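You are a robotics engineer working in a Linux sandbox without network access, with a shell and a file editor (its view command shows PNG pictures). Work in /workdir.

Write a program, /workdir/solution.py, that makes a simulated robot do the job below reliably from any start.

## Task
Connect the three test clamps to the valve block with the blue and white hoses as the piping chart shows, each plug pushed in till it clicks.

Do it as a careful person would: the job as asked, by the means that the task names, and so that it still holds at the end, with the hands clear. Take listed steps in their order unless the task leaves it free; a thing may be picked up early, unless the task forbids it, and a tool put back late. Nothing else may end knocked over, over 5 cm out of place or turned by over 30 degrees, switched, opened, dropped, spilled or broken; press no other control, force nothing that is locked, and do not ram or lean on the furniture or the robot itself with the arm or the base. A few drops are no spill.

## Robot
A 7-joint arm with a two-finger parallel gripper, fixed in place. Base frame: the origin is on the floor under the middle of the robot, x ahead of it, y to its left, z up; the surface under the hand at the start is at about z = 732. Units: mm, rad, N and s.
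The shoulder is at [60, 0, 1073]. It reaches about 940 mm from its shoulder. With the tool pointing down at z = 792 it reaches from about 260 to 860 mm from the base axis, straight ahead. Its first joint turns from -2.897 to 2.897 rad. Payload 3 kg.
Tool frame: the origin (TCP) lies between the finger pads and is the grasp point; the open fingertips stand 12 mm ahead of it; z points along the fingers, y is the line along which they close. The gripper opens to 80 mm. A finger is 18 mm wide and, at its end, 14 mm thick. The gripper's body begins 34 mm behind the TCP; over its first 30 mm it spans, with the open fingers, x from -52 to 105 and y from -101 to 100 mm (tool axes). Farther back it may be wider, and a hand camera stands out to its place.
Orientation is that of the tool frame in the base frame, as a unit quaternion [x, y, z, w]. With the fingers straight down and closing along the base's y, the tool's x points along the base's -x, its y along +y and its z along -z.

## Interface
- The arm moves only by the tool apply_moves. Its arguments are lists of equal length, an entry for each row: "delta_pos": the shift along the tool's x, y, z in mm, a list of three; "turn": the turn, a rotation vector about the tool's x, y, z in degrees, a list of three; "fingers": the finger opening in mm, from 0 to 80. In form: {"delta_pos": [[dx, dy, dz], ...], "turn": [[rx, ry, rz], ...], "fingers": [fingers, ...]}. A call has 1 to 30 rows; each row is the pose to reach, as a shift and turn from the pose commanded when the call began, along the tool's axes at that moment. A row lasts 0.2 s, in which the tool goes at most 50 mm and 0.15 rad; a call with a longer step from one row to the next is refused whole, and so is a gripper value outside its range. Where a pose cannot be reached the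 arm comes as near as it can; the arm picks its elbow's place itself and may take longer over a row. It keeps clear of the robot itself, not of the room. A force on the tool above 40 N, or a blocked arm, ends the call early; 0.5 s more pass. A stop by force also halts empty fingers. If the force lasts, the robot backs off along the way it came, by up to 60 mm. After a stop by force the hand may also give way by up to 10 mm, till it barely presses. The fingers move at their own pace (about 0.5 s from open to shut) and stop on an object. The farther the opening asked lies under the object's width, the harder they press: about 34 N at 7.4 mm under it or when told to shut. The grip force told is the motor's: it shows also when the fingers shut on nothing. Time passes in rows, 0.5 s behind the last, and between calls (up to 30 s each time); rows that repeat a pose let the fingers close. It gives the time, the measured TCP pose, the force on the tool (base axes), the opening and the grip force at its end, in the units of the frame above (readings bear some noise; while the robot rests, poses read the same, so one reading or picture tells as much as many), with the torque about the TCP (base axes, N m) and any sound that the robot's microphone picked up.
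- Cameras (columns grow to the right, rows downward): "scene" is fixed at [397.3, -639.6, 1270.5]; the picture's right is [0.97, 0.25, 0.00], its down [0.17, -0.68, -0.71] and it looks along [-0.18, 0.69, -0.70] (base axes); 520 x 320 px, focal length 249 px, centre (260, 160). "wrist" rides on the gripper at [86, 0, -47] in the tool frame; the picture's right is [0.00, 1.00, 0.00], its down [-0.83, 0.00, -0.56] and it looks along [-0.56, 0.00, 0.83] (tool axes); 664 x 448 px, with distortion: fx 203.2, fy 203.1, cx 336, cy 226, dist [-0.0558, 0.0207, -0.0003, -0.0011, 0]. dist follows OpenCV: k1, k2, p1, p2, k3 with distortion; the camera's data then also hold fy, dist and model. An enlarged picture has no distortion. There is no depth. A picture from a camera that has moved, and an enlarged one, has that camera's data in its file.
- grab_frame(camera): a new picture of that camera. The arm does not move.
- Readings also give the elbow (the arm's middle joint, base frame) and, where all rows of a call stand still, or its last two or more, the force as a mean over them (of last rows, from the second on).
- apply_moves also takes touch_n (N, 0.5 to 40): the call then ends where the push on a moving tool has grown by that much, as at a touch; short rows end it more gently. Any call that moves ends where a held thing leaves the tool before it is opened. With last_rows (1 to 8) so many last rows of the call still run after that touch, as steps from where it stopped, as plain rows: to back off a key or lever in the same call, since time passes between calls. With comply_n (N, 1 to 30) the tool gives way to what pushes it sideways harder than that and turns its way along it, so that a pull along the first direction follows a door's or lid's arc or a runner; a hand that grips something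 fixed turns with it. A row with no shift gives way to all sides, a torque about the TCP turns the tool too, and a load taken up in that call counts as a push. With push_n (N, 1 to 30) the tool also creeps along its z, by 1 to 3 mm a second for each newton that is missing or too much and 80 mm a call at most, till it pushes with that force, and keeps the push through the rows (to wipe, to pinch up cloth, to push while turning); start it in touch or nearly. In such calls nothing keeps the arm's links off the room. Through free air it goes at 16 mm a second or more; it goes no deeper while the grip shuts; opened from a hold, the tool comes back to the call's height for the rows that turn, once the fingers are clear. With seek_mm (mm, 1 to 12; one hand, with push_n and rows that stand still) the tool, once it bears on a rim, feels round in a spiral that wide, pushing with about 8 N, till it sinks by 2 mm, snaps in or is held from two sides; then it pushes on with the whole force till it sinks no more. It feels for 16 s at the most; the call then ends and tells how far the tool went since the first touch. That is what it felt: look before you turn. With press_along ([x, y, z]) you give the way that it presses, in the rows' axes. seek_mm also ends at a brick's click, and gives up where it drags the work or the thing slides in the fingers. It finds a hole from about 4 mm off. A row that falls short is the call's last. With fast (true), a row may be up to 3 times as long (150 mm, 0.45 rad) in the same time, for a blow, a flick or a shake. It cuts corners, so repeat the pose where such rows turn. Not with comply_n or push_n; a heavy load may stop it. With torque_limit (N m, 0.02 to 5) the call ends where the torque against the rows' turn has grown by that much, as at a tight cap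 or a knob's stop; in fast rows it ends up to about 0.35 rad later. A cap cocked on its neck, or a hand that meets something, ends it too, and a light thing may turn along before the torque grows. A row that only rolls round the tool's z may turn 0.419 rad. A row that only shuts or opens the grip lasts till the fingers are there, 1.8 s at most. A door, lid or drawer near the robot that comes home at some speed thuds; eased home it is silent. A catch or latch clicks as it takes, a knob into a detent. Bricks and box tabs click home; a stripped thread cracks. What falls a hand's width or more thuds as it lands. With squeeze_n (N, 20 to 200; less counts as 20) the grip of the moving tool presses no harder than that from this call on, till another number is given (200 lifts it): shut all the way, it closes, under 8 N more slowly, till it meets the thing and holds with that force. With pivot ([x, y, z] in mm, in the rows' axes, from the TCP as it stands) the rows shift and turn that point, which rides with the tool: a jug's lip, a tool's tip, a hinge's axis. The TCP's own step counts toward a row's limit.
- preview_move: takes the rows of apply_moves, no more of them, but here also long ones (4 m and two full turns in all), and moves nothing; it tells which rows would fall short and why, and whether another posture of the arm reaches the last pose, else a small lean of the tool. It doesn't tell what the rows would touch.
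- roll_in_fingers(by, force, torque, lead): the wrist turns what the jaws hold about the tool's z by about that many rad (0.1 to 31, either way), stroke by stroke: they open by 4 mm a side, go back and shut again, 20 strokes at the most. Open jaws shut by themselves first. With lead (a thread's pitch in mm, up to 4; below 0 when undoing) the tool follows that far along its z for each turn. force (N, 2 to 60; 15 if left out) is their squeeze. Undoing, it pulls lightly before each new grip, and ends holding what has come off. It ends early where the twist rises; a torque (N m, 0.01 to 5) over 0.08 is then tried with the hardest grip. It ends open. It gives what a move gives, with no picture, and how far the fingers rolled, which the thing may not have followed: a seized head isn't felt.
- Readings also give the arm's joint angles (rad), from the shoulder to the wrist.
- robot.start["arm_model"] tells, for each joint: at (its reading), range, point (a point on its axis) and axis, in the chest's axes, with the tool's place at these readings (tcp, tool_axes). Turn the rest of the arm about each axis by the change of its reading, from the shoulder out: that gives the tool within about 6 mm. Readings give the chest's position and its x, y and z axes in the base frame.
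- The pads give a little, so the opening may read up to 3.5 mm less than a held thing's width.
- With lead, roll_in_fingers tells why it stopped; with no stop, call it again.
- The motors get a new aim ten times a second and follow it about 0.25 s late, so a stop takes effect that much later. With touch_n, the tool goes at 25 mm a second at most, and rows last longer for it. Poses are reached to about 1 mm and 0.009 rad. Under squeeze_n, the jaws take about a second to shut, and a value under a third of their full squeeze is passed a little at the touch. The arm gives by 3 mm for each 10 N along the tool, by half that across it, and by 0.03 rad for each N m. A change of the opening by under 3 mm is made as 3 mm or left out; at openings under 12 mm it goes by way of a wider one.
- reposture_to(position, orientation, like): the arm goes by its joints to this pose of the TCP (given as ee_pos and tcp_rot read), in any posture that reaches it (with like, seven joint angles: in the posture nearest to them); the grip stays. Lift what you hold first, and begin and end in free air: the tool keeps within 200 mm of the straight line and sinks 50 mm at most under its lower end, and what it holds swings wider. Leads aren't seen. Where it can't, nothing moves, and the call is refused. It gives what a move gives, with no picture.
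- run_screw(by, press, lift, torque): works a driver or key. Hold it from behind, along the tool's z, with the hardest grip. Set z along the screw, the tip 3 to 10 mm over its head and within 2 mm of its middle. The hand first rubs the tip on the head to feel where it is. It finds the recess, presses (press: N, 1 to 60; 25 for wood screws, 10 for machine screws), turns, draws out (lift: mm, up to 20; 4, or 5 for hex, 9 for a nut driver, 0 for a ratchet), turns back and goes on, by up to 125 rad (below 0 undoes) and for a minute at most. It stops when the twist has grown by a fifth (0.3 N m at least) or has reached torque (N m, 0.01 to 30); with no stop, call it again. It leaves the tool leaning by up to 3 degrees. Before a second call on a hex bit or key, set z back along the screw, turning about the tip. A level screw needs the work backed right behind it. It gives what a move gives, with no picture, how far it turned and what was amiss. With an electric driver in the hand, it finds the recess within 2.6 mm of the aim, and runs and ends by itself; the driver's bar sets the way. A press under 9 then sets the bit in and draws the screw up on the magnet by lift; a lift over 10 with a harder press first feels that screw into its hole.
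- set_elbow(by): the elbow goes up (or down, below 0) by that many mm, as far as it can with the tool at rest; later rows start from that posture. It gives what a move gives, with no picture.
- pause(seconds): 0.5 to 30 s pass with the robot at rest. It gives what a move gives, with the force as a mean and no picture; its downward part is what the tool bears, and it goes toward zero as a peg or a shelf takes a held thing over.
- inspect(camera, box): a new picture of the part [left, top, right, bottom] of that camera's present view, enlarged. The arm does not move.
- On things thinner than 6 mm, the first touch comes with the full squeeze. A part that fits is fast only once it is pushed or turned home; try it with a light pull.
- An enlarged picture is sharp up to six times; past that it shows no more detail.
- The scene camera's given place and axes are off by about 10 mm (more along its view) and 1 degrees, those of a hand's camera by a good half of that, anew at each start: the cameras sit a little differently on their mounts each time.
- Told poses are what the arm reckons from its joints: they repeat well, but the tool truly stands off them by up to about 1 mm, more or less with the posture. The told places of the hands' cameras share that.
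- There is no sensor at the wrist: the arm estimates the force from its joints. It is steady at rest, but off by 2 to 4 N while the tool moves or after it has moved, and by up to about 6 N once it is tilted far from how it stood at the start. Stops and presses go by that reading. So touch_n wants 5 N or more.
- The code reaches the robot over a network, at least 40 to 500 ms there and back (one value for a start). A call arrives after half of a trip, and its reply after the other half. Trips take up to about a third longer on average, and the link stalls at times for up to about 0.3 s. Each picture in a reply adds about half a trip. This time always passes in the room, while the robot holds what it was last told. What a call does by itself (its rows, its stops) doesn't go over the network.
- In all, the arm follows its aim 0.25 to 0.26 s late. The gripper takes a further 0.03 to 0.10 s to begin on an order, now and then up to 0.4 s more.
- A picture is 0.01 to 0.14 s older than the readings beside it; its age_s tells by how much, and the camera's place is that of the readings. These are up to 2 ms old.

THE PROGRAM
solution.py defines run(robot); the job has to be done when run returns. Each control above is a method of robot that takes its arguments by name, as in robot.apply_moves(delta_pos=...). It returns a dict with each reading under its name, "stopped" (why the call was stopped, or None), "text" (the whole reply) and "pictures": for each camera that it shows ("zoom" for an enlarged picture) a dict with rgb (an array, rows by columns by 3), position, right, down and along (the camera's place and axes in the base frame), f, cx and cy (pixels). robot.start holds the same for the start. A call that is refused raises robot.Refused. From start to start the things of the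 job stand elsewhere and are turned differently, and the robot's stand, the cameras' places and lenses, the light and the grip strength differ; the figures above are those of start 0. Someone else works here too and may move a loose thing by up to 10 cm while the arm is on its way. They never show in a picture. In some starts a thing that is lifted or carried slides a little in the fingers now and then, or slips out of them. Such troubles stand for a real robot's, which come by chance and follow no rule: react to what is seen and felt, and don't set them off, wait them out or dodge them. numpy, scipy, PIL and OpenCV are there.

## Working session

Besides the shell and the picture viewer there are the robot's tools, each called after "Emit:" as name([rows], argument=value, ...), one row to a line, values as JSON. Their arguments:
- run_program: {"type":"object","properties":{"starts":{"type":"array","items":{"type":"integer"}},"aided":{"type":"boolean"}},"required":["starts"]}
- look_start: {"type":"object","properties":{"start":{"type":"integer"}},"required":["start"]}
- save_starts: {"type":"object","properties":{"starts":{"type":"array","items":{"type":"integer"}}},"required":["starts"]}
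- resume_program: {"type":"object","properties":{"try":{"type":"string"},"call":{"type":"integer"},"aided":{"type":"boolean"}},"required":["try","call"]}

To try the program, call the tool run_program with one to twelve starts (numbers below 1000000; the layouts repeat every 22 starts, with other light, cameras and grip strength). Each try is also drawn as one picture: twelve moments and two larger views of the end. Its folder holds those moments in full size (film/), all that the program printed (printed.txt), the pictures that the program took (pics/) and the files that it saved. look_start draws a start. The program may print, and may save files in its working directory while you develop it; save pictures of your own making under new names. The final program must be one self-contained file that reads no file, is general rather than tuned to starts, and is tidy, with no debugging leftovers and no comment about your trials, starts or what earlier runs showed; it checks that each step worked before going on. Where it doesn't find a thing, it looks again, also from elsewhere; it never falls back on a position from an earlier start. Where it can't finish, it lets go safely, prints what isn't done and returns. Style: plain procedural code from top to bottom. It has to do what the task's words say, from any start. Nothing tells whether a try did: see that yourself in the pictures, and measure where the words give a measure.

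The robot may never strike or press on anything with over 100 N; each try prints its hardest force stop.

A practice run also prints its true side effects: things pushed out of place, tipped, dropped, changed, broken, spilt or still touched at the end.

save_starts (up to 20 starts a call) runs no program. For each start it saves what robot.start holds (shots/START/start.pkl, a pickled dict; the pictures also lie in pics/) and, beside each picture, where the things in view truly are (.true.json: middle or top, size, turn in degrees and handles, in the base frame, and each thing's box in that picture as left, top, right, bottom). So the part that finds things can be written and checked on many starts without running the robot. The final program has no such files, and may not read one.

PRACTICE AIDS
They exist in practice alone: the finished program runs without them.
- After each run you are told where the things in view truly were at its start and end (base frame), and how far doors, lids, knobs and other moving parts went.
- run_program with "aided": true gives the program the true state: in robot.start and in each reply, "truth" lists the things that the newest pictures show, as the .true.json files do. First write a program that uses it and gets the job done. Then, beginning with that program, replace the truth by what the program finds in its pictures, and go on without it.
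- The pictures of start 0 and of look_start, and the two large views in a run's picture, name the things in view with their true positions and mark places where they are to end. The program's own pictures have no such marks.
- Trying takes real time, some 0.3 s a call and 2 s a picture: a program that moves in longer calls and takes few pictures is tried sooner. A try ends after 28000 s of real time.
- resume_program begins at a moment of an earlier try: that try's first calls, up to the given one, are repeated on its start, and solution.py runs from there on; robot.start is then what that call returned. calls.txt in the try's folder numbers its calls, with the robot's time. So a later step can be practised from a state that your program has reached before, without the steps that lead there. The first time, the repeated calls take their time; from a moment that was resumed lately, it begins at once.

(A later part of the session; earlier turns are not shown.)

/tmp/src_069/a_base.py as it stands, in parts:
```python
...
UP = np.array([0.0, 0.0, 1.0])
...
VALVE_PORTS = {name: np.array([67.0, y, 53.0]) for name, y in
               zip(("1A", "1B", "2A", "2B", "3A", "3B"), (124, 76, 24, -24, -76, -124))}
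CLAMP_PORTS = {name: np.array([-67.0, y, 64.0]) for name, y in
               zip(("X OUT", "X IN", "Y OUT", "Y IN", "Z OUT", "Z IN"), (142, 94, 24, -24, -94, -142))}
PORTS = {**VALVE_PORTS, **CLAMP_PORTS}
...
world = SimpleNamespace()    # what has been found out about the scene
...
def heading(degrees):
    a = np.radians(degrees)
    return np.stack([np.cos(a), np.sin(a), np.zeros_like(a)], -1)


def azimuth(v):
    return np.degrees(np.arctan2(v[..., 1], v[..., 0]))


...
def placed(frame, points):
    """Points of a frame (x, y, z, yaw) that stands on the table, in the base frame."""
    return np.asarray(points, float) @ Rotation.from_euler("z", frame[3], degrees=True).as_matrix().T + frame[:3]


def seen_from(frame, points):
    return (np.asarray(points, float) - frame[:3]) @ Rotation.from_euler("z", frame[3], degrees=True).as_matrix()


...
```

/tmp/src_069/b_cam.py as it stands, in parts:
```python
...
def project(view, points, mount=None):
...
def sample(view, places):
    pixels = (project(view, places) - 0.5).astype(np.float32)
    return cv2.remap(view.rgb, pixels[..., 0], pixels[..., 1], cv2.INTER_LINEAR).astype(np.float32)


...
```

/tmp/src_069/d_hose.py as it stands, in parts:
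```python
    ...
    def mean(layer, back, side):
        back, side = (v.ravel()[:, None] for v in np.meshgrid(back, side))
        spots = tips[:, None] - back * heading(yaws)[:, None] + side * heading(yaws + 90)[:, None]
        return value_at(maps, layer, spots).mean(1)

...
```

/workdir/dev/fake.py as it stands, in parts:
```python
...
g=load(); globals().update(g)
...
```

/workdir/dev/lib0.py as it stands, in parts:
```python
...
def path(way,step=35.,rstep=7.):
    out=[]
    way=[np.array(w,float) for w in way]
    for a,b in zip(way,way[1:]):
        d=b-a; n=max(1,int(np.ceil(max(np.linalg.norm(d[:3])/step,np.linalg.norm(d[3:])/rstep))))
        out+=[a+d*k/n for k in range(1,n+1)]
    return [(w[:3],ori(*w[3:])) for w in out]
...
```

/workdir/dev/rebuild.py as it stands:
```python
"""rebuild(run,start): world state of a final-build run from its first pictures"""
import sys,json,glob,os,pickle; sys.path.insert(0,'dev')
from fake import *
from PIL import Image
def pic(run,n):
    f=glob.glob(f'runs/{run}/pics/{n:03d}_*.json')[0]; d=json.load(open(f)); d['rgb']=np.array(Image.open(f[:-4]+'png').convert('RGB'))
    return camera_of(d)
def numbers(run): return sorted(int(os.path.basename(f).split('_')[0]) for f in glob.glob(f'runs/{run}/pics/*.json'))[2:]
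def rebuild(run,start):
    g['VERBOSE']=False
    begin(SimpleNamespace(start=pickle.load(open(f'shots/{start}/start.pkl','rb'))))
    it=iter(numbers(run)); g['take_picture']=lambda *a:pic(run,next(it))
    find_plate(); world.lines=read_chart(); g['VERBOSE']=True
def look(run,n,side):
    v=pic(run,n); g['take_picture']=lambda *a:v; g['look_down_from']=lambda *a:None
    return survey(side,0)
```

```bash
cd /workdir; cat > dev/t71.py <<'E'
"""one strip per port from the last low views of each run"""
import sys; sys.path.insert(0,'dev')
from rebuild import *
def strip(view,p,txt):
    top=placed(world.plate,PORTS[p]); az=azimuth(view.told_place-top)
    zs=np.arange(36,-8,-0.27); us=np.arange(-10,10,0.27)
    im=sample(view,top+zs[:,None,None]*UP+us[None,:,None]*heading(az+90)+3*heading(az)).astype(np.uint8)[...,::-1].copy()
    im=np.clip(im*(110/max(40,im.mean())),0,255).astype(np.uint8); cv2.putText(im,txt,(1,10),0,.35,(0,255,0),1); return im
rows=[]
for run in sys.argv[2:]:
    rebuild(run,int(run.split('start')[1])); g['VERBOSE']=False; got={}
    for n in numbers(run)[-16:]:
        v=pic(run,n); loc=seen_from(world.plate,v.told_place)
        if abs(loc[2]-165)>12 or abs(abs(loc[1])-340)>15: continue
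        for row in (VALVE_PORTS,CLAMP_PORTS):
            near=[p for p in row if loc[1]*row[p][1]>0]; px=project(v,placed(world.plate,[row[p] for p in near])).mean(0)
            if 150<px[0]<510 and 0<px[1]<448:
                for p in near: got[p,loc[0]>-70]=strip(v,p,run[-4:]+p)
    z=next(iter(got.values()))*0; rows.append(np.hstack([got.get((p,k),z) for p in PORTS for k in (False,True)]))
cv2.imwrite(sys.argv[1],np.vstack(rows))
E
(python3 dev/t71.py /tmp/s1.png 069_start{1989,1985,1981,1986,1988,1991} & python3 dev/t71.py /tmp/s2.png 069_start{1995,1996,1998,1999,2000,1997}; wait)
```

```text
(no output)
```

View /tmp/s1.png

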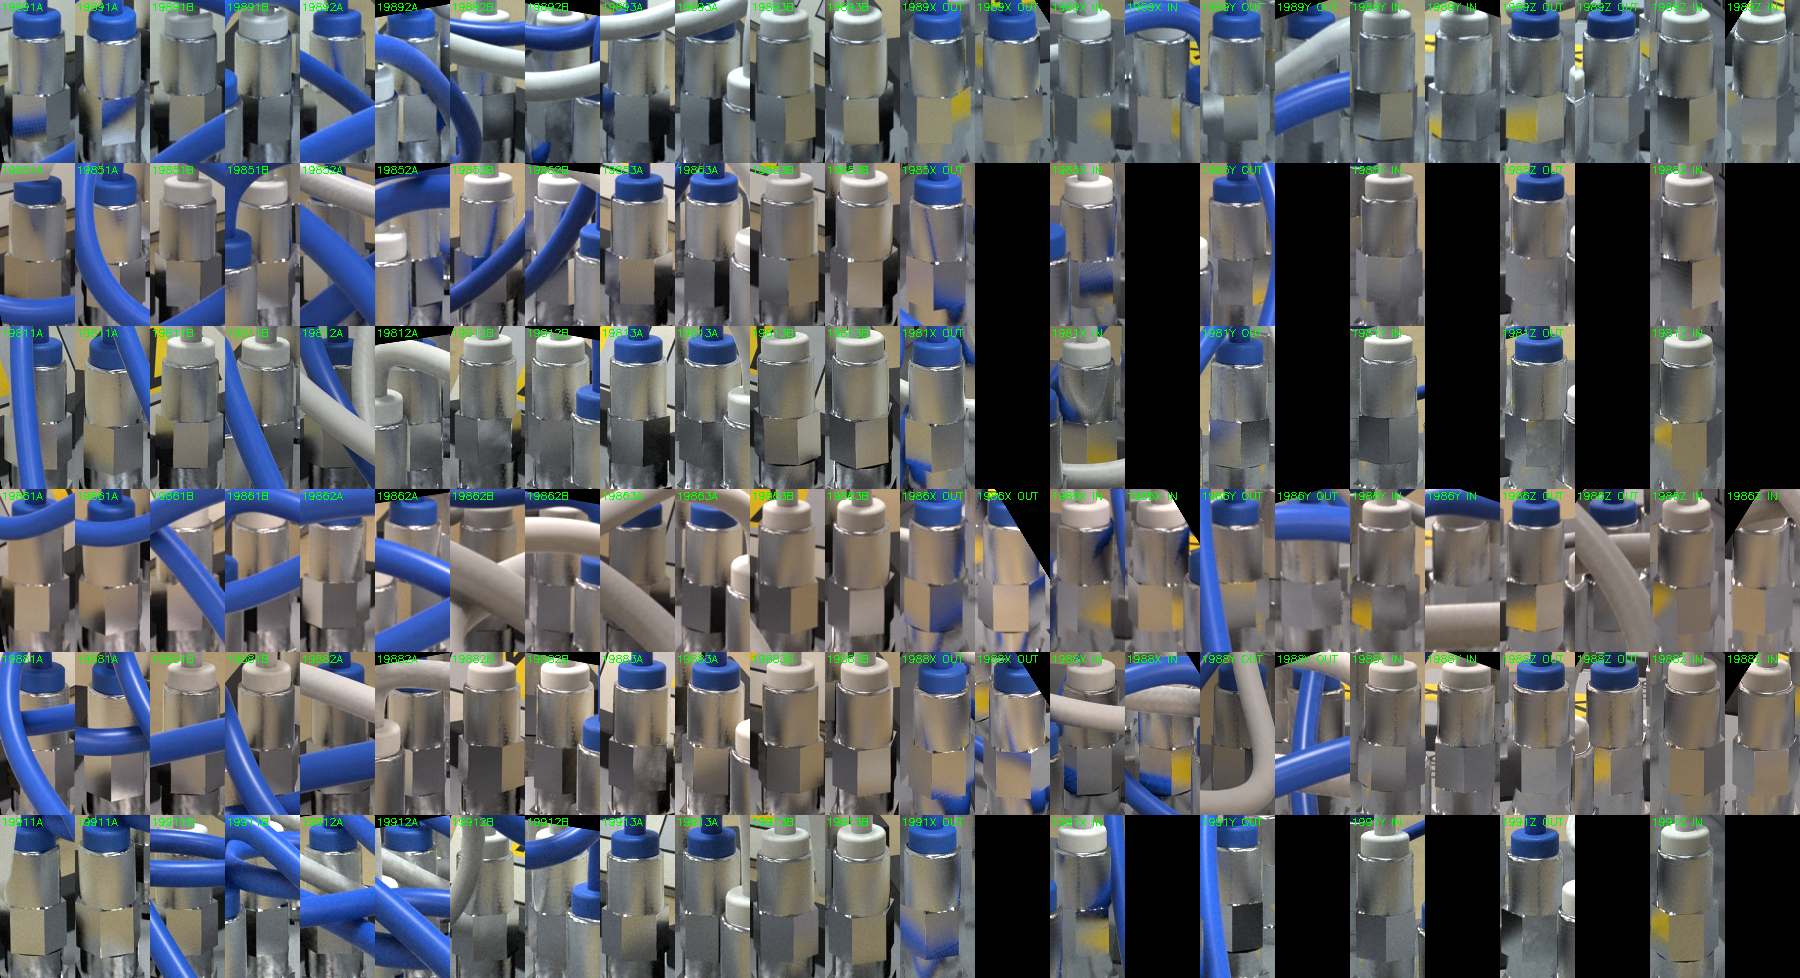

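View /tmp/s2.png

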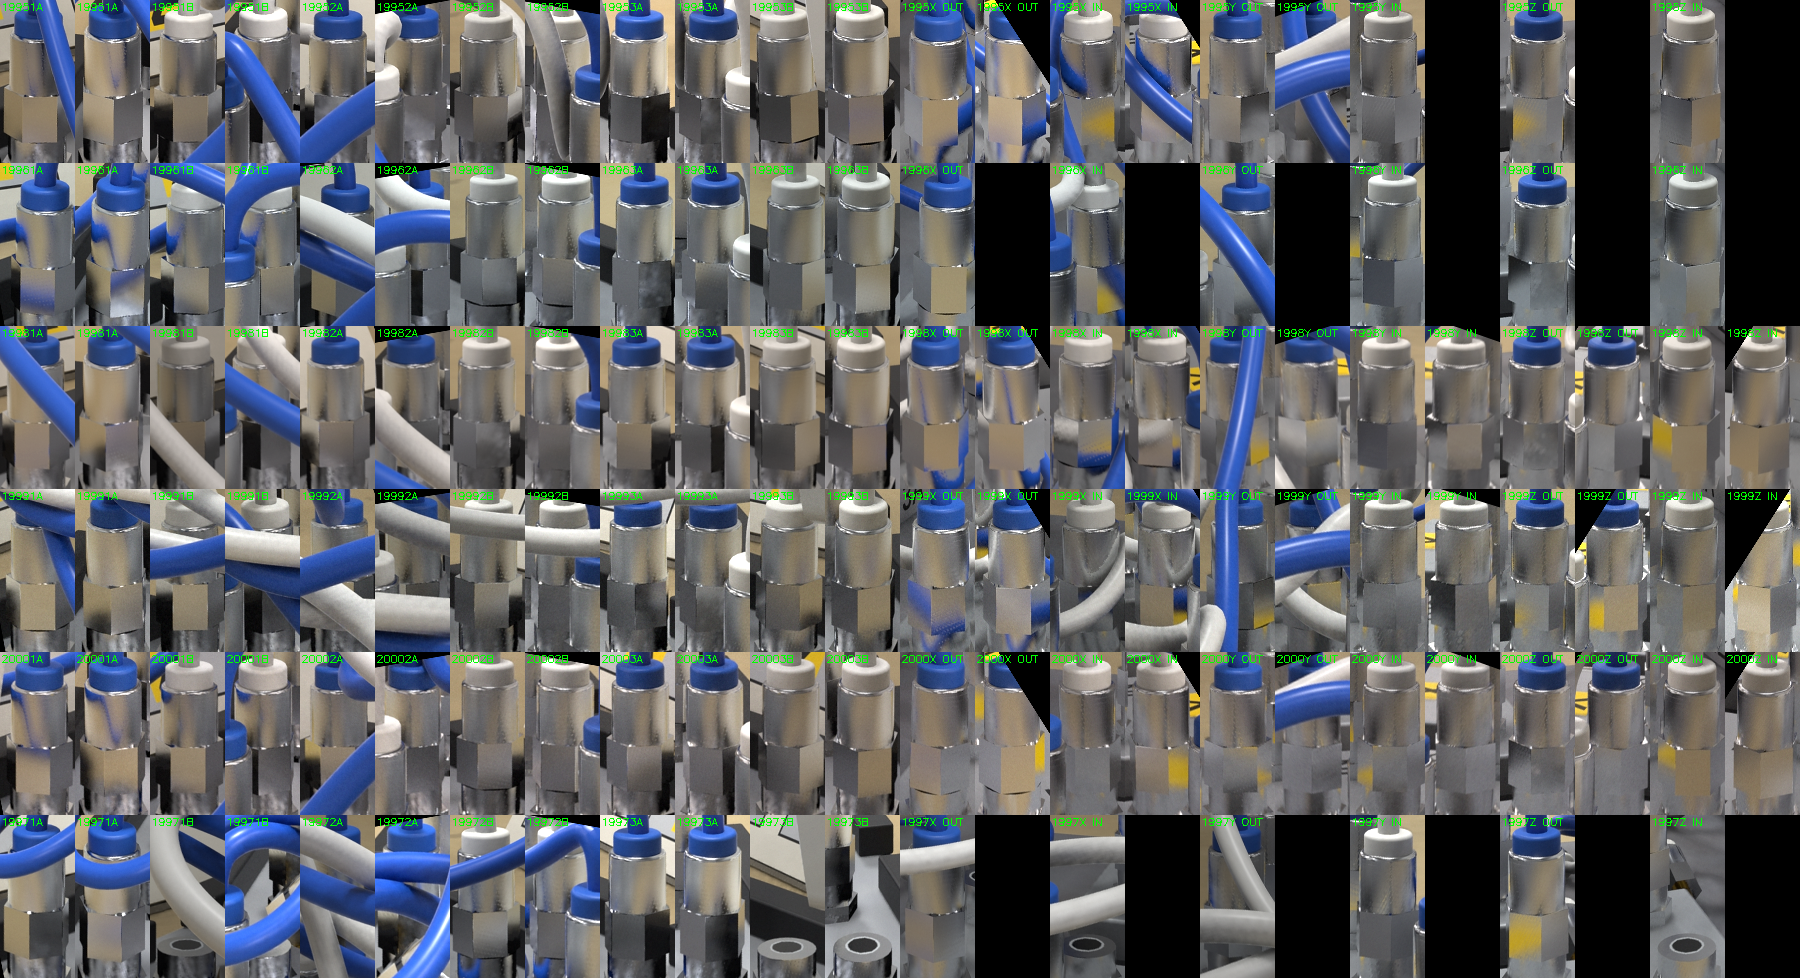

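View /workdir/runs/069_start1997/film.png

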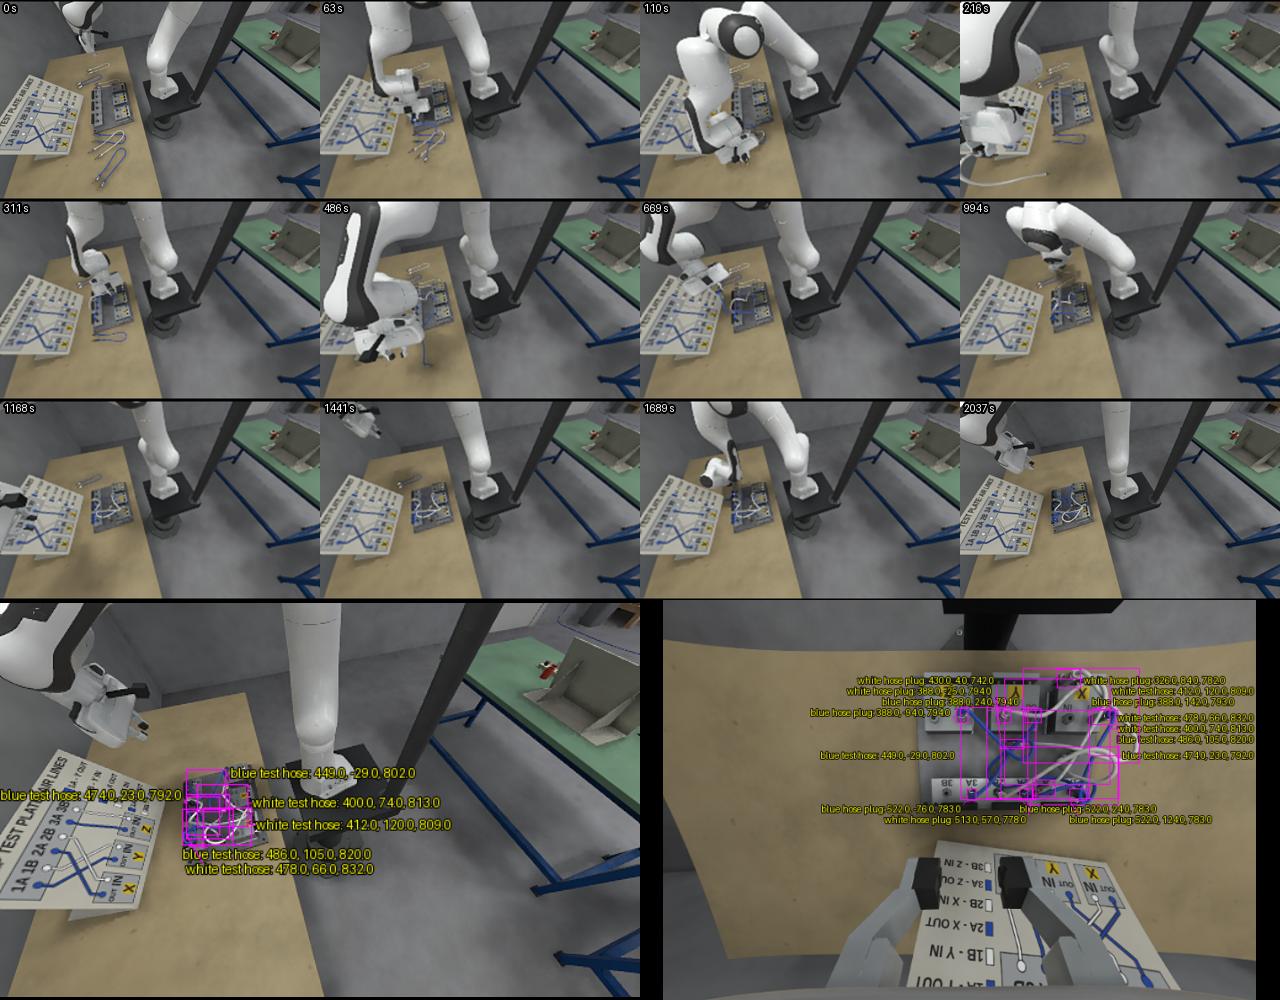

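```bash
cd /workdir && cmp solution.py /tmp/solution_069.py && echo same && python3 -m py_compile solution.py && echo compiles && wc -l solution.py && grep -nE "open\(|pickle|\.save\(|imwrite|imread|truth|np\.load|import " solution.py; grep -niE "#.*(start [0-9]|trial|try [0-9]|batch|debug|earlier run)" solution.py
```

```text
same
compiles
1644 solution.py
6:from itertools import combinations
7:from types import SimpleNamespace
9:import cv2
10:import numpy as np
11:from scipy import ndimage
12:from scipy.optimize import least_squares, linear_sum_assignment
13:from scipy.spatial import KDTree
14:from scipy.spatial.transform import Rotation
```

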